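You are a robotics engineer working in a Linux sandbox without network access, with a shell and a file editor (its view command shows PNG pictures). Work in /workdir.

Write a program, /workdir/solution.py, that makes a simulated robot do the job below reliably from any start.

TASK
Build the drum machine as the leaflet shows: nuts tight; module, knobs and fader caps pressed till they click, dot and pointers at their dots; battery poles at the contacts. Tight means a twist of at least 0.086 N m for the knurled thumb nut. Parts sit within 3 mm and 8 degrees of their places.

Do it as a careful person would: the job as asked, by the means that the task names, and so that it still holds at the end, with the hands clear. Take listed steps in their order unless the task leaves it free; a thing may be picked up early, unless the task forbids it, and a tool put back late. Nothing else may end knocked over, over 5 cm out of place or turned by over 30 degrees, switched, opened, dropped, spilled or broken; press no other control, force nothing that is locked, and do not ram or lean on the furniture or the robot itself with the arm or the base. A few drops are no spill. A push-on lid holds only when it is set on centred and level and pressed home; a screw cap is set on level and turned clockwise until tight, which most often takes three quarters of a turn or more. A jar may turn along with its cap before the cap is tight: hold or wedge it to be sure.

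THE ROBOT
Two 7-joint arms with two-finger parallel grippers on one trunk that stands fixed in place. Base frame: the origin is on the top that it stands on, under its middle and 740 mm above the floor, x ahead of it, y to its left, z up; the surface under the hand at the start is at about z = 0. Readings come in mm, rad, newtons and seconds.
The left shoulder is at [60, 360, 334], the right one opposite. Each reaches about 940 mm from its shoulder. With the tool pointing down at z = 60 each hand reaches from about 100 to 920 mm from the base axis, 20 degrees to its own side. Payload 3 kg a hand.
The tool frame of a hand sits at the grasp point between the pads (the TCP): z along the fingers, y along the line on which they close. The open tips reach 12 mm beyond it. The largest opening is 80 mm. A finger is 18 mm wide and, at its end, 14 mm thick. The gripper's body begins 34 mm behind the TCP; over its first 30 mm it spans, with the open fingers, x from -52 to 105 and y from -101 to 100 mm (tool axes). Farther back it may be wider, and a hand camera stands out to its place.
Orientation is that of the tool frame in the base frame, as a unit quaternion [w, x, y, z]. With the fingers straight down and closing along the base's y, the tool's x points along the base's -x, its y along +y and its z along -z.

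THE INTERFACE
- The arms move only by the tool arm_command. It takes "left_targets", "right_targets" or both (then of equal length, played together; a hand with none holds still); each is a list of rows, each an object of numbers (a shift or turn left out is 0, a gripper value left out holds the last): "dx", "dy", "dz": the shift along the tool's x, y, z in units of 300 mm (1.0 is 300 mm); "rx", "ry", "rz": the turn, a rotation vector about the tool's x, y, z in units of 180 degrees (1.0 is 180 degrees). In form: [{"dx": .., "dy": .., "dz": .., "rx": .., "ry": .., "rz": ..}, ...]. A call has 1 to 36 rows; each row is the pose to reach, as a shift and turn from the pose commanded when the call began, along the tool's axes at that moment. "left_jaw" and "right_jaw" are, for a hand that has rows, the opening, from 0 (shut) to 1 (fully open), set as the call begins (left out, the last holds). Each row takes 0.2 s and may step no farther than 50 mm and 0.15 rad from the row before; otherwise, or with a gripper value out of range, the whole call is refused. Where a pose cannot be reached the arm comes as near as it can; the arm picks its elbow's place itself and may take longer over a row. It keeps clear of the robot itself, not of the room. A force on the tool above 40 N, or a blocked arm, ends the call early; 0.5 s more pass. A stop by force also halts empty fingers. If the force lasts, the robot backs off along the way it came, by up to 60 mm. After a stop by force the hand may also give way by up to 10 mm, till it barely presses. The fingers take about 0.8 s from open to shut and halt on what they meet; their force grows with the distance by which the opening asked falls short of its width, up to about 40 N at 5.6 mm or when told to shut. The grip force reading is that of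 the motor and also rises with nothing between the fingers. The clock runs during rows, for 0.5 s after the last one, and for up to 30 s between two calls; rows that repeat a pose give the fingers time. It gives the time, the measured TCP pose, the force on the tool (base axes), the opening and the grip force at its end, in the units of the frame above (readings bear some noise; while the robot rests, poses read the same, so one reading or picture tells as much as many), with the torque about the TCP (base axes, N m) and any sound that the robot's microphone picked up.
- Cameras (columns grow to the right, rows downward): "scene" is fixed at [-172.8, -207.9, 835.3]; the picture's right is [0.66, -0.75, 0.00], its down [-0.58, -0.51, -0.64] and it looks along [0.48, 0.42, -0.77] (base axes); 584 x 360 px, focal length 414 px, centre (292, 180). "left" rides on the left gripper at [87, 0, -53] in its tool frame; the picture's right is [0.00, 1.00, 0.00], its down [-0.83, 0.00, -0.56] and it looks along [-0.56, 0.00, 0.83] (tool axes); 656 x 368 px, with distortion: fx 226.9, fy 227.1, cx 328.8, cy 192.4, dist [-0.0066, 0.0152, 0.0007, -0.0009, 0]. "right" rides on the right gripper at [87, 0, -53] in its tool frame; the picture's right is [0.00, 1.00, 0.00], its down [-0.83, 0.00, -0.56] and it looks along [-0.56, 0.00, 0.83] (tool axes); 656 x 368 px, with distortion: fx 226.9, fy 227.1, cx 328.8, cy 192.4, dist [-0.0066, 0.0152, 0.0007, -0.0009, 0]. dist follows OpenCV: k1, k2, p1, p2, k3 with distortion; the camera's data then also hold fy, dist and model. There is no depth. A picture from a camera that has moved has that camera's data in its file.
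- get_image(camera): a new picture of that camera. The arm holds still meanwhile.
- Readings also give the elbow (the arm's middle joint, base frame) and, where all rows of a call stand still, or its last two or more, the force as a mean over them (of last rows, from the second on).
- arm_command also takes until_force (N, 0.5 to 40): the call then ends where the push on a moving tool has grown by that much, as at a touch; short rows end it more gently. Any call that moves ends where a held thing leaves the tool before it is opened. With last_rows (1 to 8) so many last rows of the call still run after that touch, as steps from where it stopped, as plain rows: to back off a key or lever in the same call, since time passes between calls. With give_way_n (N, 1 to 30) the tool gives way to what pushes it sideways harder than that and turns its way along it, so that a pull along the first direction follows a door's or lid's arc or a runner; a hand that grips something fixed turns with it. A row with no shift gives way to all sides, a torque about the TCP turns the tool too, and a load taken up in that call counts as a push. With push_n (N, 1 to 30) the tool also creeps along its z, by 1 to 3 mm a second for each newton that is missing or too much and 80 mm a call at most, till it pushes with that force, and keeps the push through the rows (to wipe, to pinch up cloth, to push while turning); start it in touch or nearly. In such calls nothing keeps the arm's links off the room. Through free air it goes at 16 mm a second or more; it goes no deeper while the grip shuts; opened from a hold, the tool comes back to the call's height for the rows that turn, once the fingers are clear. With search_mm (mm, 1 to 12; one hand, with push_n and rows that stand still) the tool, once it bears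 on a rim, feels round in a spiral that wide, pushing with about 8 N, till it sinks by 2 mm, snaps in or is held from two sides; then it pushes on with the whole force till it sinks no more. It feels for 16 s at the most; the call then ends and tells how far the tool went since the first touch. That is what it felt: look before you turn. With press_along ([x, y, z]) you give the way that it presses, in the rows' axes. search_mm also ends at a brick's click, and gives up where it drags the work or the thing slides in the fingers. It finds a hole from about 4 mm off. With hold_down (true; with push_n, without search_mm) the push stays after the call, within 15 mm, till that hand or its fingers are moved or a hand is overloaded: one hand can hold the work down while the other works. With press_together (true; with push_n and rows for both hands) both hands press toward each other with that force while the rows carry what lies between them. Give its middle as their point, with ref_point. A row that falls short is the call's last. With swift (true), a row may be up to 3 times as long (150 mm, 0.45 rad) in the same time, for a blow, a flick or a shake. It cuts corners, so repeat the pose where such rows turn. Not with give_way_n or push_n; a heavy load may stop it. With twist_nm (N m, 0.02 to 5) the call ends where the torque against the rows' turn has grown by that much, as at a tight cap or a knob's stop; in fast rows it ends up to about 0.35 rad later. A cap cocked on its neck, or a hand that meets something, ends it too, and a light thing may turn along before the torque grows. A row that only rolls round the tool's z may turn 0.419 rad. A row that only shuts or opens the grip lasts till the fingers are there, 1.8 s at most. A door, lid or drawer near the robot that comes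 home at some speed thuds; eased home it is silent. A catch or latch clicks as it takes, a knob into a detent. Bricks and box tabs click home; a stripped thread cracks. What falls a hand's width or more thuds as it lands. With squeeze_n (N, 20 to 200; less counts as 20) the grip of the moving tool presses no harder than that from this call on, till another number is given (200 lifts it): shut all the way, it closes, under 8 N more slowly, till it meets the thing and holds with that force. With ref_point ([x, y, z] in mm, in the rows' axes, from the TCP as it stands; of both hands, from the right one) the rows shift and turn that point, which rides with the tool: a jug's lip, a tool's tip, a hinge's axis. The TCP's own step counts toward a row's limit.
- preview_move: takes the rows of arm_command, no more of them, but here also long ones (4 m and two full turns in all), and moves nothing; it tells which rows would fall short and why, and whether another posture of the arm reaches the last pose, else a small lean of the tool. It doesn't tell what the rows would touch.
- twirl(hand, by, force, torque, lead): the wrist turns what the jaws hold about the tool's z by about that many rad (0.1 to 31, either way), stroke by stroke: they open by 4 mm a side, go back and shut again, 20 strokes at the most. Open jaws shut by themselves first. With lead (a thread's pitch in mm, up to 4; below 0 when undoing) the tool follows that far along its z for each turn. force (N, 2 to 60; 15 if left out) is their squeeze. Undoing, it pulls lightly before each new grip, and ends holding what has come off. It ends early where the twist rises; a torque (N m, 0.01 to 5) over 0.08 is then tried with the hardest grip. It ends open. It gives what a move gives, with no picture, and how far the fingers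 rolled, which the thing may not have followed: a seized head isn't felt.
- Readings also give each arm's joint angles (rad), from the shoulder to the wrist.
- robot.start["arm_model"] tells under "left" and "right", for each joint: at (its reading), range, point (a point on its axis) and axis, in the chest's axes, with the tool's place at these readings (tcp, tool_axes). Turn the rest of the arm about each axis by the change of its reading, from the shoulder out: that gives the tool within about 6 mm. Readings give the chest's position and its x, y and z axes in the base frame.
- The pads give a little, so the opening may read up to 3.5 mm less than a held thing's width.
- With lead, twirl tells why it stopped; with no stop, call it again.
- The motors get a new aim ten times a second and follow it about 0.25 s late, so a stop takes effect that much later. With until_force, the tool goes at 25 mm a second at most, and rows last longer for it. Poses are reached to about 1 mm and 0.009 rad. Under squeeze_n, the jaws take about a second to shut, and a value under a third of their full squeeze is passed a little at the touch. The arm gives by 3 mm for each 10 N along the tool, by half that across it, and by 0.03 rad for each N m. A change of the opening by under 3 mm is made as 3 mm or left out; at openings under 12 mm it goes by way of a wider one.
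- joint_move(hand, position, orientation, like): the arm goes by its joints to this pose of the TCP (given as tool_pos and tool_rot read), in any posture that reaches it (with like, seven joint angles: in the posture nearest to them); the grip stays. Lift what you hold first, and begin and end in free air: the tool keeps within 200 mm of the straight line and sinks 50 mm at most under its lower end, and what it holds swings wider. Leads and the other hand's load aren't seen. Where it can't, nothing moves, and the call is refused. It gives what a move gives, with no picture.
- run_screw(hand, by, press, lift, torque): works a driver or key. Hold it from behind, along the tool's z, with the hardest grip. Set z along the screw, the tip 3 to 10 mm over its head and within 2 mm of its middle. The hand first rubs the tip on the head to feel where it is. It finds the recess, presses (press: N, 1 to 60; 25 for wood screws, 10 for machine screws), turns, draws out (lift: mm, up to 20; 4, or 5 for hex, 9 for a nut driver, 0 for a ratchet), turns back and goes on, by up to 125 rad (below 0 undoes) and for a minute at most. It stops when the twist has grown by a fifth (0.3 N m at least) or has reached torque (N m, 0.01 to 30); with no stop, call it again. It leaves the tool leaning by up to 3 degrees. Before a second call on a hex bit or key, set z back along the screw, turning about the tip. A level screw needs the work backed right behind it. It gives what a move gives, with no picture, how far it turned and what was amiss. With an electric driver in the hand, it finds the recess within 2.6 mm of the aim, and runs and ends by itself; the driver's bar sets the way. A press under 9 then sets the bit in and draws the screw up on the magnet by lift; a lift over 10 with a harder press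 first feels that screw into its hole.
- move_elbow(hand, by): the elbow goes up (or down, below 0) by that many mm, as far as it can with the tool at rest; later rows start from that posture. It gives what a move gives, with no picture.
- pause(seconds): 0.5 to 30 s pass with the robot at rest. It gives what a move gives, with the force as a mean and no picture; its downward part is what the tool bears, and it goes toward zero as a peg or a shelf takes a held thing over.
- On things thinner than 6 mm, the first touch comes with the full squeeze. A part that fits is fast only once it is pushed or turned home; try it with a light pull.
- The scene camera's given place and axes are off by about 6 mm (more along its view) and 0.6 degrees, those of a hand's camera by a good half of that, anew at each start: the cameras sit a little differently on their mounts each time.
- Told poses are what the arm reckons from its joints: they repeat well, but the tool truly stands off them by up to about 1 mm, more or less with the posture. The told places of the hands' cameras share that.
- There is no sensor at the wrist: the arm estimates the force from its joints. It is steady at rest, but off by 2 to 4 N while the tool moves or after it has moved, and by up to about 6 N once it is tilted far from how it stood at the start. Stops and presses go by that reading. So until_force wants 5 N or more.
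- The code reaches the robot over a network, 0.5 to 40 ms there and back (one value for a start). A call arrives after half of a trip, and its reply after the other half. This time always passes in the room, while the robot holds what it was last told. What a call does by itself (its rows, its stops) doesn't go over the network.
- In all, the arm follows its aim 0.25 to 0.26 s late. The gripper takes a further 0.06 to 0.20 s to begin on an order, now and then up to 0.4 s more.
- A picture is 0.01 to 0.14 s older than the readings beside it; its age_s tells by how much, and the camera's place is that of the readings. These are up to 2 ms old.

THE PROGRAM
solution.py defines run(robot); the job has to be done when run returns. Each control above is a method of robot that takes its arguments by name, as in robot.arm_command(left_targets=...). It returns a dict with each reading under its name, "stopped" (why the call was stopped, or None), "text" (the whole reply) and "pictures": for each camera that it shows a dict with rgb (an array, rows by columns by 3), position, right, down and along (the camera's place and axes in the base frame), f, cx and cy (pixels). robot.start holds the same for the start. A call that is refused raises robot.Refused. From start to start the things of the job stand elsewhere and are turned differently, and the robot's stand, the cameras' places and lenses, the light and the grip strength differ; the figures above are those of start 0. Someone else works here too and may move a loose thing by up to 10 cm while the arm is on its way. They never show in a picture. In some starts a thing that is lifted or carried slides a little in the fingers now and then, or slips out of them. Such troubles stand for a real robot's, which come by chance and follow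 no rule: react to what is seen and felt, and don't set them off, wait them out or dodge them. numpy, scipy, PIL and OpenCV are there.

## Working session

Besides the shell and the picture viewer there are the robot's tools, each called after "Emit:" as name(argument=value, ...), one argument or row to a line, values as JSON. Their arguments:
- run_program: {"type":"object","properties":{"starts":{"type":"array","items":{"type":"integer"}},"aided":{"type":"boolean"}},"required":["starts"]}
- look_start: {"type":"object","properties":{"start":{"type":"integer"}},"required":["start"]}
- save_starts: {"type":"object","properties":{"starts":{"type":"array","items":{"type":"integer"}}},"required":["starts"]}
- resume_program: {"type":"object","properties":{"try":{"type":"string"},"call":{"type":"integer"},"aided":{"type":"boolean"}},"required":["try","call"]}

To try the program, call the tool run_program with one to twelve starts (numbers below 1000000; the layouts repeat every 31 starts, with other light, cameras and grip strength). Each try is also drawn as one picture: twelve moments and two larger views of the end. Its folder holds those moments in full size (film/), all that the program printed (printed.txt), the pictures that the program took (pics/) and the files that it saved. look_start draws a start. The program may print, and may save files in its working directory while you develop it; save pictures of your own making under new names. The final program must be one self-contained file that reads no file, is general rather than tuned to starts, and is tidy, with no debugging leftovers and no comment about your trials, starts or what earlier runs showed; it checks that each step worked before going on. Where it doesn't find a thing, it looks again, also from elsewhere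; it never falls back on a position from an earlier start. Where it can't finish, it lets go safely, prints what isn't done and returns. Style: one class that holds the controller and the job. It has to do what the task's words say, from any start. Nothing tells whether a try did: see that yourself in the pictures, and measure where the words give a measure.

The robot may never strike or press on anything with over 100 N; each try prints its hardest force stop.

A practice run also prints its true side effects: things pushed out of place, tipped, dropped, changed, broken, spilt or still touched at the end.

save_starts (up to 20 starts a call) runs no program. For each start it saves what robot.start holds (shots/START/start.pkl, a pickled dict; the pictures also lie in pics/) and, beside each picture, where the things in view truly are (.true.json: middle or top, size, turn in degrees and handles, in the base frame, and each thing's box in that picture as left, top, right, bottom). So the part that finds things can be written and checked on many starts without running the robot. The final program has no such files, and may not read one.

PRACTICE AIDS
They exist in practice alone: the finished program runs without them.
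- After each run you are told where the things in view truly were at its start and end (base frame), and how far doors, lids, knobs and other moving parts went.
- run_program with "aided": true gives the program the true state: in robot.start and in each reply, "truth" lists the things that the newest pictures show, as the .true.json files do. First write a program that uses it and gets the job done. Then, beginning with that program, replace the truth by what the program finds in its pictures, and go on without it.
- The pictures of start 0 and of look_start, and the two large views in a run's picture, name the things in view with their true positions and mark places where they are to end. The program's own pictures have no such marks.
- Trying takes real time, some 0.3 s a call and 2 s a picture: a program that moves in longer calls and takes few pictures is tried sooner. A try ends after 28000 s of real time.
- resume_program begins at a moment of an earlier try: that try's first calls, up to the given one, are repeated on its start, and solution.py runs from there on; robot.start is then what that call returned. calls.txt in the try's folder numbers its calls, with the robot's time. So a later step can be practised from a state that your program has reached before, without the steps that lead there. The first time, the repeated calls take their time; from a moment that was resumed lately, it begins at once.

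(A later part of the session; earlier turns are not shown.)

View /workdir/tmp/a.png

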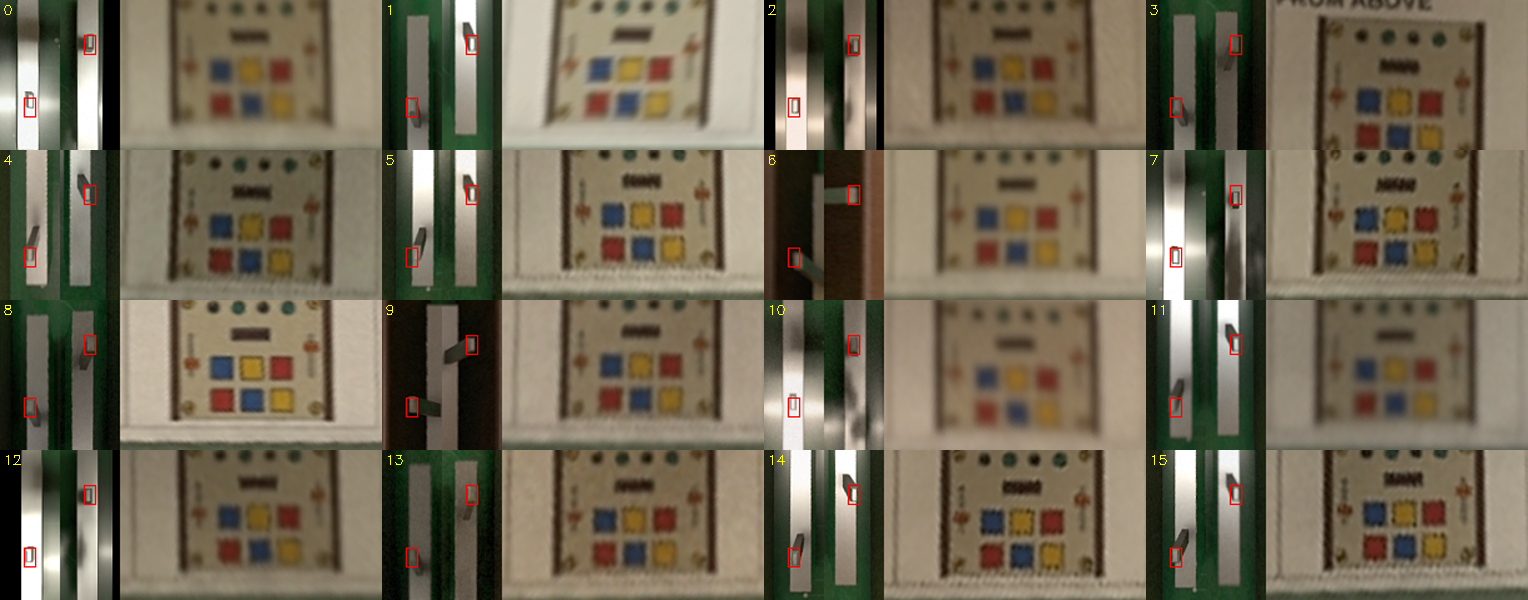

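```bash
cd /workdir && ls -la . src dev tmp | head -150 && cat build.sh && wc -l src/*
```

```text
.:
total 124
drwxr-xr-x 10 agent agent  4096 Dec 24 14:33 .
drwxr-xr-x 22 root  root   4096 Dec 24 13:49 ..
drwxr-xr-x  2 agent agent  4096 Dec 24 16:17 __pycache__
-rwxr-xr-x  1 agent agent   321 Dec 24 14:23 build.sh
drwxr-xr-x  2 agent agent  4096 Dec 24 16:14 dev
-rwxr-xr-x  1 agent agent   295 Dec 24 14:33 lg.sh
drwxr-xr-x  2 agent agent  4096 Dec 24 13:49 pics
drwxr-xr-x 56 agent agent  4096 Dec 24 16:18 runs
drwxr-xr-x 33 agent agent  4096 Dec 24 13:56 shots
-rw-r--r--  1 agent agent 62976 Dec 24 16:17 solution.py
drwxr-xr-x  2 agent agent  4096 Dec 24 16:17 src
drwxr-xr-x  3 agent agent  4096 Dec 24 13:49 start0
drwxr-xr-x  2 agent agent  4096 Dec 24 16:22 tmp

dev:
total 84
drwxr-xr-x  2 agent agent 4096 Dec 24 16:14 .
drwxr-xr-x 10 agent agent 4096 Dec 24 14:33 ..
-rw-r--r--  1 agent agent 2935 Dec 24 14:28 base.py
-rw-r--r--  1 agent agent 2339 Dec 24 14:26 e1.py
-rw-r--r--  1 agent agent 1849 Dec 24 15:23 e10.py
-rw-r--r--  1 agent agent 2113 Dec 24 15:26 e11.py
-rw-r--r--  1 agent agent 3248 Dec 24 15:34 e12.py
-rw-r--r--  1 agent agent 3218 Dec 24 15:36 e13.py
-rw-r--r--  1 agent agent 1081 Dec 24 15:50 e14.py
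-rw-r--r--  1 agent agent 1687 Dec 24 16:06 e15.py
-rw-r--r--  1 agent agent  818 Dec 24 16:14 e16.py
-rw-r--r--  1 agent agent 1437 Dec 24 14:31 e2.py
-rw-r--r--  1 agent agent 1424 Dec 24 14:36 e3.py
-rw-r--r--  1 agent agent 1706 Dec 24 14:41 e4.py
-rw-r--r--  1 agent agent 2426 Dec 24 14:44 e5.py
-rw-r--r--  1 agent agent  657 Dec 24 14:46 e6.py
-rw-r--r--  1 agent agent 1854 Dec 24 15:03 e7.py
-rw-r--r--  1 agent agent 1281 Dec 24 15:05 e8.py
-rw-r--r--  1 agent agent  500 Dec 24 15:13 e9.py
-rw-r--r--  1 agent agent 4581 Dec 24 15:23 xlib.py

src:
total 84
drwxr-xr-x  2 agent agent  4096 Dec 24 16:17 .
drwxr-xr-x 10 agent agent  4096 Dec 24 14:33 ..
-rw-r--r--  1 agent agent  5902 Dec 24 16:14 00_head.py
-rw-r--r--  1 agent agent  2733 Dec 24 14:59 10_geom.py
-rw-r--r--  1 agent agent  4341 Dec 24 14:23 20_kin.py
-rw-r--r--  1 agent agent  4064 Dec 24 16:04 25_room.py
-rw-r--r--  1 agent agent  2437 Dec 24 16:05 30_motion.py
-rw-r--r--  1 agent agent  8747 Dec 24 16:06 35_travel.py
-rw-r--r--  1 agent agent  9544 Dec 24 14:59 40_vision.py
-rw-r--r--  1 agent agent  2165 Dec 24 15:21 45_case.py
-rw-r--r--  1 agent agent 11668 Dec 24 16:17 48_find.py
-rw-r--r--  1 agent agent  2986 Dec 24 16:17 50_survey.py
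-rw-r--r--  1 agent agent    55 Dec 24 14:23 99_run.py

tmp:
total 3340
drwxr-xr-x  2 agent agent    4096 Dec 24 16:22 .
drwxr-xr-x 10 agent agent    4096 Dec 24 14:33 ..
-rw-r--r--  1 agent agent 1396188 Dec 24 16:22 a.png
-rw-r--r--  1 agent agent  589259 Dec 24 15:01 b.png
-rw-r--r--  1 agent agent  626143 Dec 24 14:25 battery.png
-rw-r--r--  1 agent agent   54642 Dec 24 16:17 core.py
-rw-r--r--  1 agent agent    1032 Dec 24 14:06 d5.pkl
-rw-r--r--  1 agent agent    4253 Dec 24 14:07 geo.py
-rw-r--r--  1 agent agent    1794 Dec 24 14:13 kin.py
-rw-r--r--  1 agent agent    4702 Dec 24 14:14 lib0.py
-rw-r--r--  1 agent agent     379 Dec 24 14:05 m2.py
-rw-r--r--  1 agent agent     260 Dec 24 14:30 m3.py
-rw-r--r--  1 agent agent     376 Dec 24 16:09 m4.py
-rw-r--r--  1 agent agent  593629 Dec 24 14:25 module.png
-rw-r--r--  1 agent agent     786 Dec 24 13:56 mont.py
-rw-r--r--  1 agent agent    2586 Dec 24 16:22 off.py
-rw-r--r--  1 agent agent    3493 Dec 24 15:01 pfit.py
-rw-r--r--  1 agent agent     309 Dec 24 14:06 t1.py
-rw-r--r--  1 agent agent     525 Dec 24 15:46 t10.py
-rw-r--r--  1 agent agent     658 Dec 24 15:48 t11.py
-rw-r--r--  1 agent agent     357 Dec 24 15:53 t12.py
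-rw-r--r--  1 agent agent     798 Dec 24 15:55 t13.py
-rw-r--r--  1 agent agent     627 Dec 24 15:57 t14.py
-rw-r--r--  1 agent agent     269 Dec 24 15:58 t15.py
-rw-r--r--  1 agent agent     782 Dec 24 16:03 t16.py
-rw-r--r--  1 agent agent     690 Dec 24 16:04 t17.py
-rw-r--r--  1 agent agent     366 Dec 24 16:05 t18.py
-rw-r--r--  1 agent agent     779 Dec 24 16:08 t19.py
-rw-r--r--  1 agent agent    2278 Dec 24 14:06 t2.py
-rw-r--r--  1 agent agent    1037 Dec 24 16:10 t20.py
-rw-r--r--  1 agent agent    1694 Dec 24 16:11 t21.py
-rw-r--r--  1 agent agent    2310 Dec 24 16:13 t22.py
-rw-r--r--  1 agent agent    1305 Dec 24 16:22 t23.py
-rw-r--r--  1 agent agent    1147 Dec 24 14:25 t3.py
-rw-r--r--  1 agent agent    2230 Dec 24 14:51 t4.py
-rw-r--r--  1 agent agent    1009 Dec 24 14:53 t5.py
-rw-r--r--  1 agent agent     445 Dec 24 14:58 t6.py
-rw-r--r--  1 agent agent    2408 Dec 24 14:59 t7.py
-rw-r--r--  1 agent agent    1300 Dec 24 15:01 t8.py
-rw-r--r--  1 agent agent     889 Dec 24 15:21 t9.py
-rw-r--r--  1 agent agent     264 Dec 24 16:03 truth.py
#!/bin/bash
# ./build.sh            -> final solution.py ; ./build.sh dev/x.py -> practice build with logging
cd /workdir
if [ -z "$1" ]; then cat src/[0-9]*.py > solution.py; else cat src/[0-9]*.py dev/base.py "$@" > solution.py; fi
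cat src/[0-9]*.py > tmp/core.py
python3 -m py_compile solution.py && wc -l solution.py
  116 src/00_head.py
   69 src/10_geom.py
   80 src/20_kin.py
   69 src/25_room.py
   49 src/30_motion.py
  159 src/35_travel.py
  167 src/40_vision.py
   35 src/45_case.py
  192 src/48_find.py
   62 src/50_survey.py
    3 src/99_run.py
 1001 total
```

```bash
cd /workdir && cat src/00_head.py src/10_geom.py src/20_kin.py
```

```text
"""Builds the drum machine kit with two arms, from their cameras and force readings alone.

Lengths are in mm, joint angles in rad and yaws in degrees. A pose is a 4x4 matrix in the base
frame. The case's frame lies on the table under its middle, with x along the row of knobs and y
toward them; a part's frame lies under its middle and is parallel to the case's once it is fitted.
"""
from types import SimpleNamespace

import cv2
import numpy as np
from scipy import ndimage
from scipy.sparse.csgraph import shortest_path
from scipy.spatial.transform import Rotation

HANDS = ("left", "right")
POINTING_DOWN = np.diag([-1.0, 1.0, -1.0, 1.0])
ON_TABLE = np.eye(6)[[0, 1, 5]]     # the twists that a standing thing can make
TIP = 12.0          # finger tips beyond the tool's origin
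FINGER = 14.0       # thickness of a finger at its end
FULL_OPENING = 80.0
CAMERA = np.array([87.0, 0.0, -53.0])
GAMMA = 2.2         # of the pictures
SURVEY_HEIGHT = 440.0
SURVEY_SPOTS = {"left": [(230, 650), (440, 640), (650, 520), (650, 190), (400, 270), (170, 160)],
                "right": [(170, -140), (390, -60), (650, -120), (650, -430), (440, -400), (270, -520)]}

ROOM_GAP = 2.5      # least room to other things where a hand works
WAY_GAP = 15.0      # and on its way there
ROBOT_GAP = 20.0    # least room to the robot's own body
SWING_GAP = 55.0    # and what a move by the joints needs

# The arm stretched upright, from the shoulder: elbow, wrist from the elbow, tool from the wrist.
UPPER_ARM = np.array([82.5, 0.0, 316.0])
FOREARM = np.array([-82.5, 0.0, 384.0])
WRIST = np.array([-88.0, 0.0, 207.0])

# Spheres that cover an arm and its hand, as (link, x, y, z, radius). Link 2 is placed from the
# shoulder, 3 from the elbow, 4 and 5 from the wrist and 6 is the tool's frame.
ARM_SPHERES = np.array(
    [(0, 0, y, 0, 58) for y in (-62, 62)] + [(2, 0, 0, z, 60) for z in (110, 210)]
    + [(2, 82, y, 316, 58) for y in (-50, 50)] + [(3, -82, 0, z, 58) for z in (80, 150)]
    + [(4, 0, 55, -120, 42), (4, 0, 62, -10, 52), (5, 0, 0, 0, 52)]
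    + [(6, 0, 0, z, 48) for z in (-240, -185, -130)] + [(6, 0, y, -66, 32) for y in (-72, -36, 0, 36, 72)]
    + [(6, 0, y, z, 16) for y in (-87, 87) for z in (-48, -85)]
    + [(6, -32, 0, -65, 22), (6, 55, 0, -70, 20), (6, 92, 0, -66, 21)], float)
# Those of a shut finger, as (x, y, z, radius) in the tool's frame.
FINGER_SPHERES = np.array([(-4, 7, 5, 7.5), (4, 7, 5, 7.5), (0, 9, -7, 10), (0, 14, -22, 14)], float)
# The camera's post between the arms.
POST_SPHERES = np.array([(0, 0, z, 38) for z in (0, 40)] + [(x, 0, 92, 18) for x in range(-110, 60, 20)]
                        + [(-0.255 * z, 0, 100 + z, 22) for z in range(0, 900, 30)], float)

# The map of the room: its corner, cell size and extent, and the heights at which it is carved.
MAP_CORNER = np.array([-100.0, -1000.0])
MAP_CELL = 5.0
MAP_SHAPE = (200, 420)
MAP_LEVELS = np.r_[0:130:10, 140:300:20].astype(float)

# The kit, in the case's frame.
SWITCHES = [(x, y) for y in (-18.0, -64.0) for x in (-43.0, 0.0, 43.0)]
STUDS = [(-92.0, 75.0), (92.0, -75.0), (92.0, 75.0), (-92.0, -75.0)]
SHAFTS = [(x, 68.0) for x in (-54.0, -18.0, 18.0, 54.0)]
FADERS = (-87.0, 87.0)
SOCKET = (46.0, 29.0)
HOLDER = (-32.0, 29.0)
HANDLE = (0.0, 29.0)

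# Solids as (length, width, foot, top, x, y, radius of the edges); a width of 0 makes a cylinder.
SOLIDS = {
    "pad": [(30.0, 30.0, 0.0, 17.6, 0, 0, 1.5), (34.0, 34.0, 0.0, 2.5, 0, 0, 0.3)],
    "nut": [(17.4, 0, 0.0, 12.0, 0, 0, 0.5)],
    "knob": [(18.3, 0, 0.0, 17.0, 0, 0, 0.5)],
    "cap": [(20.0, 13.0, 0.0, 14.0, 0, 0, 0.5)],
    "module": [(39.7, 17.6, 5.5, 15.1, 0, 0, 0.7)],
    "battery": [(45.6, 25.6, 0.0, 17.1, 1.5, 0, 2.0)],
    "plate": [(207.7, 179.9, 0.0, 3.1, 0, 0, 0.0), (55.8, 17.8, 3.1, 17.7, *HANDLE, 0.0)],
    "case": [(11.6, 185.5, 0.0, 38.7, x, 0, 1.5) for x in (-111.2, 111.2)] + [(210.0, 181.7, 0.0, 35.2, 0, 0, 0.0)],
}
# Colours beside the table's own, as (least hue, greatest hue, least saturation); see _tint.
COLOURS = {"red": (-12, 14, 0.7), "orange": (-55, 10, 0.3), "yellow": (-88, -51, 0.27), "blue": (95, 135, 0.35),
           "teal": (140, 181, 0.22), "purple": (45, 80, 0.33)}
# The small parts: how many there are of each, and by how many degrees each can turn and look the same.
STOCK = {("module", "purple"): 1, ("battery", "orange"): 1, ("pad", "red"): 2, ("pad", "blue"): 2,
         ("pad", "yellow"): 2, ("nut", "yellow"): 4, ("knob", "black"): 2, ("knob", "teal"): 2, ("cap", "orange"): 2}
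SYMMETRY = {"pad": 90, "cap": 180, "module": 180, "battery": 180, "nut": 0, "knob": 0}
# Marks that tell which way a part faces: points on them, and the tint that they stand out by.
MARKS = {
    "module": ([(-12.5 + x, y, 15.1) for x in (-2, 0, 2) for y in (-2, 0, 2)], (0, -1, 0)),
    "battery": ([(x, y, 17.1) for x in (-19, -16) for y in (-7, 0, 7)], (-1, 1, 0)),
    "knob": ([(x, y, 17.0) for x in (-0.7, 0, 0.7) for y in (4, 5, 6, 7, 8)], (0, 0, 1)),
}
# Where a part's colour does not cover all of it.
COLOURED = {"battery": [(36.0, 25.6, 0.0, 17.1, 6.0, 0, 0.0)]}
# The case with all that it may come to hold.
BULK = {"case": [(234.0, 186.0, 0.0, 57.0, 0, 0, 0.0)]}


class DrumMachineBuilder:
    """The controller of the two arms and the assembly job."""

    class Trouble(Exception):
        """A step did not work out."""

    def __init__(self, robot):
        self.robot = robot
        self.state = robot.start
        self.arms = {hand: self._read_arm(hand) for hand in HANDS}
        self.aim = {hand: self._tool(hand) for hand in HANDS}
        self.mount = {camera: np.zeros(6) for camera in (*HANDS, "scene")}
        self.held = dict.fromkeys(HANDS)
        self.table_tint = {}
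        self.case = None
        self.loose = []
        self.wall = 700.0
        self.solid = np.ones((len(MAP_LEVELS), *MAP_SHAPE), bool)
        self.distances = np.zeros(self.solid.shape, np.float32)

    # ------------------------------------------------------------------ geometry

    @staticmethod
    def _pose(x=0.0, y=0.0, z=0.0, yaw=0.0, pitch=0.0):
        pose = np.eye(4)
        pose[:3, :3] = Rotation.from_euler("ZY", [yaw, pitch], degrees=True).as_matrix()
        pose[:3, 3] = x, y, z
        return pose

    @classmethod
    def _down(cls, x, y, z, yaw=0.0, pitch=0.0):
        """A tool pose with the fingers down; at yaw 0 the camera is on the side of -x."""
        return cls._pose(x, y, z, yaw, pitch) @ POINTING_DOWN

    @staticmethod
    def _shifted(pose, x=0.0, y=0.0, z=0.0):
        pose = pose.copy()
        pose[:3, 3] += x, y, z
        return pose

    @staticmethod
    def _twisted(pose, twist):
        """The pose shifted by twist[:3] and turned about its origin by twist[3:] (degrees)."""
        pose = pose.copy()
        pose[:3, :3] = cv2.Rodrigues(np.radians(twist[3:6]))[0] @ pose[:3, :3]
        pose[:3, 3] += twist[:3]
        return pose

    @staticmethod
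    def _between(start, end):
        """The twist, in base axes, that takes one pose to another."""
        turn = Rotation.from_matrix(end[:3, :3] @ start[:3, :3].T).as_rotvec(degrees=True)
        return np.r_[end[:3, 3] - start[:3, 3], turn]

    @staticmethod
    def _apply(pose, points):
        return np.asarray(points, float) @ pose[:3, :3].T + pose[:3, 3]

    @staticmethod
    def _yaw(pose):
        return np.degrees(np.arctan2(-pose[0, 1], pose[1, 1]))

    @staticmethod
    def _ring(length, width, x=0.0, y=0.0, z=0.0):
        """Corners of a level rectangle, or of a circle if the width is 0, anticlockwise."""
        if width:
            flat = np.array([[1, -1], [1, 1], [-1, 1], [-1, -1]]) * [length / 2, width / 2]
        else:
            angles = np.linspace(0, 2 * np.pi, 24, endpoint=False)
            flat = np.c_[np.cos(angles), np.sin(angles)] * length / 2
        return np.c_[flat + [x, y], np.full(len(flat), z)]

    @classmethod
    def _corners(cls, solid):
        length, width, foot, top, x, y = solid[:6]
        return np.vstack([cls._ring(length, width, x, y, z) for z in (foot, top)])

    @staticmethod
    def _along(ring, spacing, margin=0.0):
        """Points on a closed polygon with their directions, as rows of six numbers."""
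        rows = []
        for start, end in zip(ring, np.roll(ring, -1, axis=0)):
            length = np.linalg.norm(end - start)
            count = max(1, int((length - 2 * margin) / spacing))
            steps = margin + (np.arange(count) + 0.5) * (length - 2 * margin) / count
            way = (end - start) / length
            rows.append(np.c_[start + steps[:, None] * way, np.tile(way, (count, 1))])
        return np.vstack(rows)

    # ------------------------------------------------------------------ kinematics

    def _read_arm(self, hand):
        """Shoulder, joint ranges and the signs that mirror this arm into a common convention."""
        model = self.robot.start["arm_model"][hand]
        mirror = np.sign(model["axis"][0][2])
        signs = np.array([mirror, 1, mirror, 1, mirror, 1, mirror])
        shoulder = np.array(model["point"][1]) + [0, 0, self.robot.start["chest position"][2]]
        return SimpleNamespace(shoulder=shoulder, signs=signs, side=np.sign(shoulder[1]),
                               limits=np.sort(np.array(model["range"]) * signs[:, None]))

    def _joints(self, hand):
        return np.array(self.state[hand + "_joint angles"]) * self.arms[hand].signs

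    def _tool(self, hand):
        w, x, y, z = self.state[hand + "_tool_rot"]
        pose = np.eye(4)
        pose[:3, :3] = Rotation.from_quat([x, y, z, w]).as_matrix()
        pose[:3, 3] = self.state[hand + "_tool_pos"]
        return pose

    @staticmethod
    def _turns(axis, angles):
        """Rotation matrices about y or z, one for each angle."""
        cos, sin = np.cos(angles), np.sin(angles)
        zero, one = np.zeros_like(cos), np.ones_like(cos)
        rows = ([cos, -sin, zero, sin, cos, zero, zero, zero, one] if axis == "z"
                else [cos, zero, sin, zero, one, zero, -sin, zero, cos])
        return np.stack(rows, -1).reshape(-1, 3, 3)

    def _chain(self, hand, joints):
        """Link rotations, elbow, wrist and tool poses for rows of joint angles."""
        joints = np.atleast_2d(joints)
        links, turn = [], np.eye(3)
        for axis, angles in zip("zyzyzyz", joints.T):
            turn = turn @ self._turns(axis, angles)
            links.append(turn)
        elbow = self.arms[hand].shoulder + links[2] @ UPPER_ARM
        wrist = elbow + links[3] @ FOREARM
        tool = np.tile(np.eye(4), (len(joints), 1, 1))
        tool[:, :3, :3], tool[:, :3, 3] = links[6], wrist + links[5] @ WRIST
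        return SimpleNamespace(links=links, elbow=elbow, wrist=wrist, tool=tool)

    def _solve(self, hand, pose):
        """All postures that reach a pose, in closed form for a sweep of the last joint."""
        arm = self.arms[hand]
        q7 = np.tile(np.arange(*arm.limits[6], 0.02), 2)
        branch = np.repeat([1, -1], len(q7) // 2)
        link6 = pose[:3, :3] @ self._turns("z", -q7)
        back = arm.shoulder - pose[:3, 3] + link6 @ WRIST
        upper, fore = np.linalg.norm(UPPER_ARM), np.linalg.norm(FOREARM)
        straight = np.arctan2(*UPPER_ARM[::2]) - np.arctan2(*FOREARM[::2])
        with np.errstate(invalid="ignore"):
            q4 = straight + np.arccos(((back ** 2).sum(1) - upper ** 2 - fore ** 2) / (2 * upper * fore))
            seen4 = -(self._turns("y", -q4) @ UPPER_ARM + FOREARM)
            seen6 = np.einsum("nji,nj->ni", link6, back)
            q6 = (branch * np.arccos(seen4[:, 2] / np.hypot(seen6[:, 0], seen6[:, 2]))
                  - np.arctan2(seen6[:, 0], seen6[:, 2]))
        seen5 = np.einsum("nij,nj->ni", self._turns("y", q6), seen6)
        q5 = np.arctan2(0.0, seen4[:, 0]) - np.arctan2(seen5[:, 1], seen5[:, 0])
        link3 = link6 @ self._turns("y", -q6) @ self._turns("z", -q5) @ self._turns("y", -q4)
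        found = []
        for lean in (1, -1):
            q1 = np.arctan2(lean * link3[:, 1, 2], lean * link3[:, 0, 2])
            q2 = lean * np.arccos(np.clip(link3[:, 2, 2], -1, 1))
            q3 = np.arctan2(lean * link3[:, 2, 1], -lean * link3[:, 2, 0])
            found.append(np.c_[q1, q2, q3, q4, q5, q6, q7])
        found = np.vstack(found)
        found[:, :6] = (found[:, :6] + np.pi) % (2 * np.pi) - np.pi
        return found[((found >= arm.limits[:, 0]) & (found <= arm.limits[:, 1])).all(1)]

    def _strain(self, hand, joints):
        """How awkward postures are: twisted, with the elbow low, or near a joint's end."""
        limits = self.arms[hand].limits
        slack = np.minimum(joints - limits[:, 0], limits[:, 1] - joints)
        slack[:, 3] = np.minimum(2 * slack[:, 3], joints[:, 3] - 0.45)
        sideways = np.abs(self._chain(hand, joints).links[3][:, 2, 1])
        return (0.3 * np.abs(joints[:, 2]) + 0.5 * np.abs(joints[:, 4]) + 4 * sideways ** 2
                + 40 * (np.maximum(0.25 - slack, 0) ** 2).sum(1))
```

```bash
cd /workdir && cat src/25_room.py src/30_motion.py src/35_travel.py
```

```text
    # ------------------------------------------------------------------ room to move in

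    def _spheres(self, hand, joints, opening=FULL_OPENING, load=None):
        """Middles and radii of the spheres that cover an arm, its fingers and points of a load."""
        chain = self._chain(hand, joints)
        fingers = FINGER_SPHERES + [0, opening / 2, 0, 0]
        extra = [fingers, fingers * [1, -1, 1, 1]] + ([] if load is None else [np.c_[load, np.ones(len(load))]])
        model = np.vstack([ARM_SPHERES, np.insert(np.vstack(extra), 0, 6, axis=1)])
        link = model[:, 0].astype(int)
        shoulder = np.broadcast_to(self.arms[hand].shoulder, chain.elbow.shape)
        origins = np.stack([shoulder] * 3 + [chain.elbow, chain.wrist, chain.wrist, chain.tool[:, :3, 3]], 1)
        turns = np.stack(chain.links, 1)
        return origins[:, link] + np.einsum("nsij,sj->nsi", turns[:, link], model[:, 1:4]), model[:, 4]

    def _base_spheres(self, hand):
        x, y, _ = self.arms[hand].shoulder
        return np.array([(x, y, 20, 72), (x - 75, y, 40, 85), (x, y, 90, 66), (x, y, 160, 62), (x, y, 230, 62),
                         (x, y, 300, 62)], float)

    @staticmethod
    def _gap(middles, radii, others):
        """For each row of spheres, the least distance to some other spheres."""
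        squares = ((middles ** 2).sum(2)[..., None] - 2 * middles @ others[:, :3].T + (others[:, :3] ** 2).sum(1))
        return (np.sqrt(np.maximum(squares, 0)) - radii[:, None] - others[:, 3]).min((1, 2))

    def _robot_gap(self, hand, middles, radii, other_joints=None):
        """How far an arm stays from the other one, from the post and from its own base."""
        other = self._other(hand)
        theirs, sizes = self._spheres(other, self._joints(other) if other_joints is None else other_joints)
        rest = np.vstack([np.c_[theirs[0], sizes], self._base_spheres(other), POST_SPHERES])
        own = np.vstack([self._base_spheres(hand)] + [np.c_[middles[:1, :2].mean(1), [[62.0]]]])
        upper = np.linalg.norm(middles[:, 8:, None] - middles[:, None, :3], axis=3) - radii[8:, None] - radii[:3]
        return np.minimum.reduce([self._gap(middles, radii, rest), self._gap(middles[:, 8:], radii[8:], own),
                                  upper.min((1, 2))])

    def _room_gap(self, middles, radii, ignore=()):
        """How far spheres stay from the wall, from what the map holds and from the things of the kit."""
        gap = (self.wall - middles[..., 0] - radii).min(1)
        middles, radii = middles[:, 4:], radii[4:]
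        cells = np.round((middles[..., :2] - MAP_CORNER) / MAP_CELL).astype(int)
        cells = np.clip(cells, 0, np.array(MAP_SHAPE) - 1)
        above = np.maximum(middles[..., 2] - MAP_LEVELS[:, None, None] - 10, 0)
        mapped = np.hypot(self.distances[:, cells[..., 0], cells[..., 1]], above).min(0)
        gap = np.minimum(gap, (mapped - radii).min(1))
        low = middles[..., 2].min(0) - radii < 110
        if low.any():
            for thing in self._things():
                if not any(thing is other for other in ignore):
                    gap = np.minimum(gap, (self._distance(thing, middles[:, low]) - radii[low]).min(1))
        return gap

    def _distance(self, thing, points):
        """Distances of points from a thing, below zero inside it."""
        local = (points - thing.pose[:3, 3]) @ thing.pose[:3, :3]
        least = np.inf
        for length, width, foot, top, x, y, _ in BULK.get(thing.kind, SOLIDS[thing.kind]):
            out = np.abs(local - [x, y, (foot + top) / 2]) - [length / 2, width / 2, (top - foot) / 2]
            if not width:
                out[..., :2] = np.stack([np.linalg.norm(local[..., :2], axis=-1) - length / 2, -np.abs(out[..., 1])], -1)
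            least = np.minimum(least, np.linalg.norm(np.maximum(out, 0), axis=-1) + np.minimum(out.max(-1), 0))
        return least

    def _things(self):
        return self.loose + ([self.case] if self.case else [])

    @staticmethod
    def _other(hand):
        return HANDS[hand == "left"]


    # ------------------------------------------------------------------ moves

    def _call(self, control, **arguments):
        try:
            self.state = getattr(self.robot, control)(**arguments)
        except self.robot.Refused as refusal:
            raise self.Trouble(f"{control} was refused: {refusal}") from refusal
        return self.state

    def _play(self, hand, poses, opening=None, **options):
        """Takes a hand through poses in one call, and keeps track of the pose last commanded."""
        start = self.aim[hand]
        rows = []
        for pose in poses:
            twist = self._between(start, pose).reshape(2, 3) @ start[:3, :3] / [[300.0], [180.0]]
            rows.append(dict(zip(("dx", "dy", "dz", "rx", "ry", "rz"), twist.ravel().tolist())))
        options[hand + "_targets"] = rows
        if opening is not None:
            options[hand + "_jaw"] = float(np.clip(opening / FULL_OPENING, 0, 1))
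        reply = self._call("arm_command", **options)
        cut = reply["stopped"] or "push_n" in options or "out of reach" in reply["text"]
        self.aim[hand] = self._tool(hand) if cut else poses[-1]
        return reply

    def _line(self, hand, pose, step=40.0, rest=1, **options):
        """Moves a hand straight to a pose, by so many mm a row, and rests there for some rows."""
        start = self.aim[hand]
        twist = self._between(start, pose)
        count = max(np.linalg.norm(twist[:3]) / step, np.linalg.norm(twist[3:]) / 7.5, 1)
        count = min(int(np.ceil(count)), 36 - rest)
        poses = [self._twisted(start, twist * row / count) for row in range(1, count + 1)]
        return self._play(hand, poses + poses[-1:] * rest, **options)

    def _jaws(self, hand, opening, **options):
        self._play(hand, [self.aim[hand]], opening, **options)
        return self.state[hand + "_width"]

    def _swing(self, hand, pose, joints):
        """Goes by the joints to a pose, in the posture given; tells whether the robot took that on."""
        x, y, z, w = Rotation.from_matrix(pose[:3, :3]).as_quat().tolist()
        try:
            reply = self._call("joint_move", hand=hand, position=pose[:3, 3].tolist(), orientation=[w, x, y, z],
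                               like=(joints * self.arms[hand].signs).tolist())
        except self.Trouble:
            return False
        self.aim[hand] = self._tool(hand) if reply["stopped"] else pose
        return True

    # ------------------------------------------------------------------ postures and routes

    def _reach(self, hand, poses, opening=FULL_OPENING, load=None, ignore=(), other_joints=None, near=None):
        """The best posture in which a hand can go straight through some poses, or None.

        It is given for the last pose, with a cost for strain, tight room and the way from near.
        """
        joints = self._solve(hand, poses[0])
        if not len(joints):
            return None
        joints = joints[np.argsort(self._strain(hand, joints))]
        joints = np.vstack([joints[:2], joints[2::4]])[:60]
        cost = np.zeros(len(joints))
        for index, pose in enumerate(poses):
            if index:
                options = self._solve(hand, pose)
                if not len(options):
                    return None
                apart = np.abs(joints[:, None] - options).sum(2)
                joints, cost = options[apart.argmin(1)], np.where(apart.min(1) < 1.3, cost, np.inf)
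            middles, radii = self._spheres(hand, joints, opening, load)
            robot = self._robot_gap(hand, middles, radii, other_joints)
            room = self._room_gap(middles, radii, ignore)
            cost += (self._strain(hand, joints) + 4 * np.maximum(1 - robot / (SWING_GAP + 20), 0) ** 2
                     + 3 * np.maximum(1 - room / 15, 0) ** 2) / len(poses)
            cost[(robot < ROBOT_GAP) | (room < ROOM_GAP)] = np.inf
            if not np.isfinite(cost).any():
                return None
        if near is not None:
            cost += 0.08 * np.abs(joints - near).sum(1)
        return SimpleNamespace(cost=cost.min(), joints=joints[cost.argmin()], pose=poses[-1], hand=hand)

    @staticmethod
    def _cheapest(options):
        return min((option for option in options if option), key=lambda option: option.cost, default=None)

    def _carried(self, hand):
        """The hand's opening, and points in its frame that outline what it holds."""
        held = self.held[hand]
        return self.state[hand + "_width"], held and self._outline(held.thing.kind, held.pose)

    def _outline(self, kind, pose):
        rings = [self._ring(length, width or length, x, y, foot) for length, width, foot, _, x, y, _ in SOLIDS[kind]]
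        return self._apply(pose, np.vstack([self._along(ring, 25.0)[:, :3] for ring in rings] + rings))

    def _leg(self, hand, start, end):
        """The least gaps, to the robot and to the room, on the straight way between two postures."""
        ends = self._chain(hand, [start, end]).tool[:, :3, 3]
        count = int(max(np.abs(end - start).max() / 0.07, np.linalg.norm(ends[1] - ends[0]) / 14, 1)) + 2
        joints = np.linspace(start, end, count)
        middles, radii = self._spheres(hand, joints, *self._carried(hand))
        floor = (middles[..., 2] - radii).min(1)
        tools = self._chain(hand, joints).tool
        astray = np.linalg.norm(tools[:, :3, 3] - np.linspace(*ends, count), axis=1).max()
        tame = astray < 150 and tools[:, 2, 3].min() > ends[:, 2].min() - 30 and tools[:, 2, 2].max() < -0.6
        return SimpleNamespace(robot=self._robot_gap(hand, middles, radii).min(), tame=tame, tools=tools,
                               room=min(self._room_gap(middles, radii).min(), floor.min() - 5))

    def _stopovers(self, hand, start, end):
        """Postures above and beside the straight way between two others."""
        shoulder = self.arms[hand].shoulder
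        found = []
        for joints in np.linspace(start, end, 4):
            tool = self._chain(hand, joints).tool[0]
            out = tool[:2, 3] - shoulder[:2]
            places = [tool[:2, 3], shoulder[:2] + 440 * out / np.linalg.norm(out)]
            for place in places:
                for height in (tool[2, 3] + 45, 160.0, 260.0, 400.0):
                    options = self._solve(hand, self._down(*place, height, self._yaw(tool)))
                    if len(options):
                        cost = np.abs(options - joints).sum(1) + 0.7 * self._strain(hand, options)
                        found.append(options[cost.argmin()])
        return found

    def _route(self, hand, goal):
        """The quickest chain of postures to a goal whose legs are all clear, as (posture, leg)."""
        start = self._joints(hand)
        ends = [self._leg(hand, joints, joints) for joints in (start, goal)]
        nodes = np.array([start, goal])
        legs = {}
        for detours in (False, True):
            if detours:
                nodes = np.vstack([nodes, *self._stopovers(hand, start, goal)])
            heights = self._chain(hand, nodes).tool[:, 2, 3]
            costs = 1.0 + np.abs(nodes[:, None] - nodes).max(2) + 0.003 * np.abs(heights[:, None] - heights)
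            while True:
                before = shortest_path(costs, indices=0, return_predecessors=True)[1]
                if before[1] < 0:
                    break
                chain = [1]
                while chain[0]:
                    chain.insert(0, before[chain[0]])
                pairs = list(zip(chain, chain[1:]))
                blocked = False
                for pair in pairs:
                    leg = legs[pair] = legs.get(pair) or self._leg(hand, *nodes[list(pair)])
                    tight = [ends[node] for node in pair if node < 2]
                    if (not leg.tame or leg.room < min([WAY_GAP] + [end.room - 1.5 for end in tight])
                            or leg.robot < min([ROBOT_GAP + 12] + [end.robot - 3 for end in tight])):
                        costs[pair], blocked = np.inf, True
                if not blocked:
                    return [(nodes[pair[1]], legs[pair]) for pair in pairs]
        raise self.Trouble(f"the {hand} hand has no clear way")

    def _travel(self, goal):
        """Takes a hand to a goal as _reach gives it: by the joints, or by rows close to the robot."""
        hand = goal.hand
        route = self._route(hand, goal.joints)
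        for joints, leg in route:
            pose = goal.pose if joints is route[-1][0] else leg.tools[-1]
            if leg.robot < SWING_GAP or not self._swing(hand, pose, joints):
                self._follow(hand, [*leg.tools[1:-1], pose])
            self._expect_at(hand, pose)

    def _follow(self, hand, poses):
        """Goes by rows along a dense trail of poses."""
        rows = [self.aim[hand]]
        for pose, after in zip(poses, poses[1:]):
            step = self._between(rows[-1], after)
            if np.linalg.norm(step[:3]) > 40 or np.linalg.norm(step[3:]) > 8:
                rows.append(pose)
        rows.append(poses[-1])
        rows = [self._twisted(start, self._between(start, end) * share) for start, end in zip(rows, rows[1:])
                for share in ((0.5, 1.0) if np.linalg.norm(self._between(start, end)[3:]) > 8 else (1.0,))]
        for first in range(0, len(rows), 18):
            if self._play(hand, rows[first:first + 18])["stopped"]:
                return

    def _expect_at(self, hand, pose):
        miss = self._between(self._tool(hand), pose)
        if self.state["stopped"] or np.linalg.norm(miss[:3]) > 6 or np.linalg.norm(miss[3:]) > 4:
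            raise self.Trouble(f"the {hand} hand did not arrive: {self.state['stopped'] or 'it fell short'}")

    def _rest_posture(self, hand, point):
        """A posture up and out of the way, with the shoulder's slim side turned to a point."""
        arm = self.arms[hand]
        toward = np.arctan2(*(point[:2] - arm.shoulder[:2])[::-1])
        facing = arm.side * np.clip(arm.side * toward, -1.9, 0.3)
        turn, lean = (facing, -0.12) if arm.side * facing > -1.2 else (facing + arm.side * np.pi, 0.12)
        outward = arm.side * 0.95 - turn
        return np.array([turn, lean, outward, 1.1, 0.0, 2.04 - lean * np.cos(outward), 0.0])

    def _park(self, hand, point):
        joints = self._rest_posture(hand, point)
        if np.abs(joints - self._joints(hand)).max() > 0.15:
            self._travel(SimpleNamespace(hand=hand, joints=joints, pose=self._chain(hand, joints).tool[0]))

    def _look(self, hand, x, y, height=SURVEY_HEIGHT):
        """A picture from about straight above a point, or None if the camera cannot get there."""
        poses = [self._down(0, 0, 0, yaw, pitch) for yaw in range(0, 360, 30) for pitch in (30, 10)]
        poses = [self._shifted(pose, *([x, y, height] - pose[:3, :3] @ CAMERA)) for pose in poses]
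        for pitched in (poses[::2], poses[1::2]):
            goal = self._cheapest(self._reach(hand, [pose], *self._carried(hand), near=self._joints(hand))
                                  for pose in pitched)
            if goal:
                self._travel(goal)
                return self._snap(hand)
        return None
```

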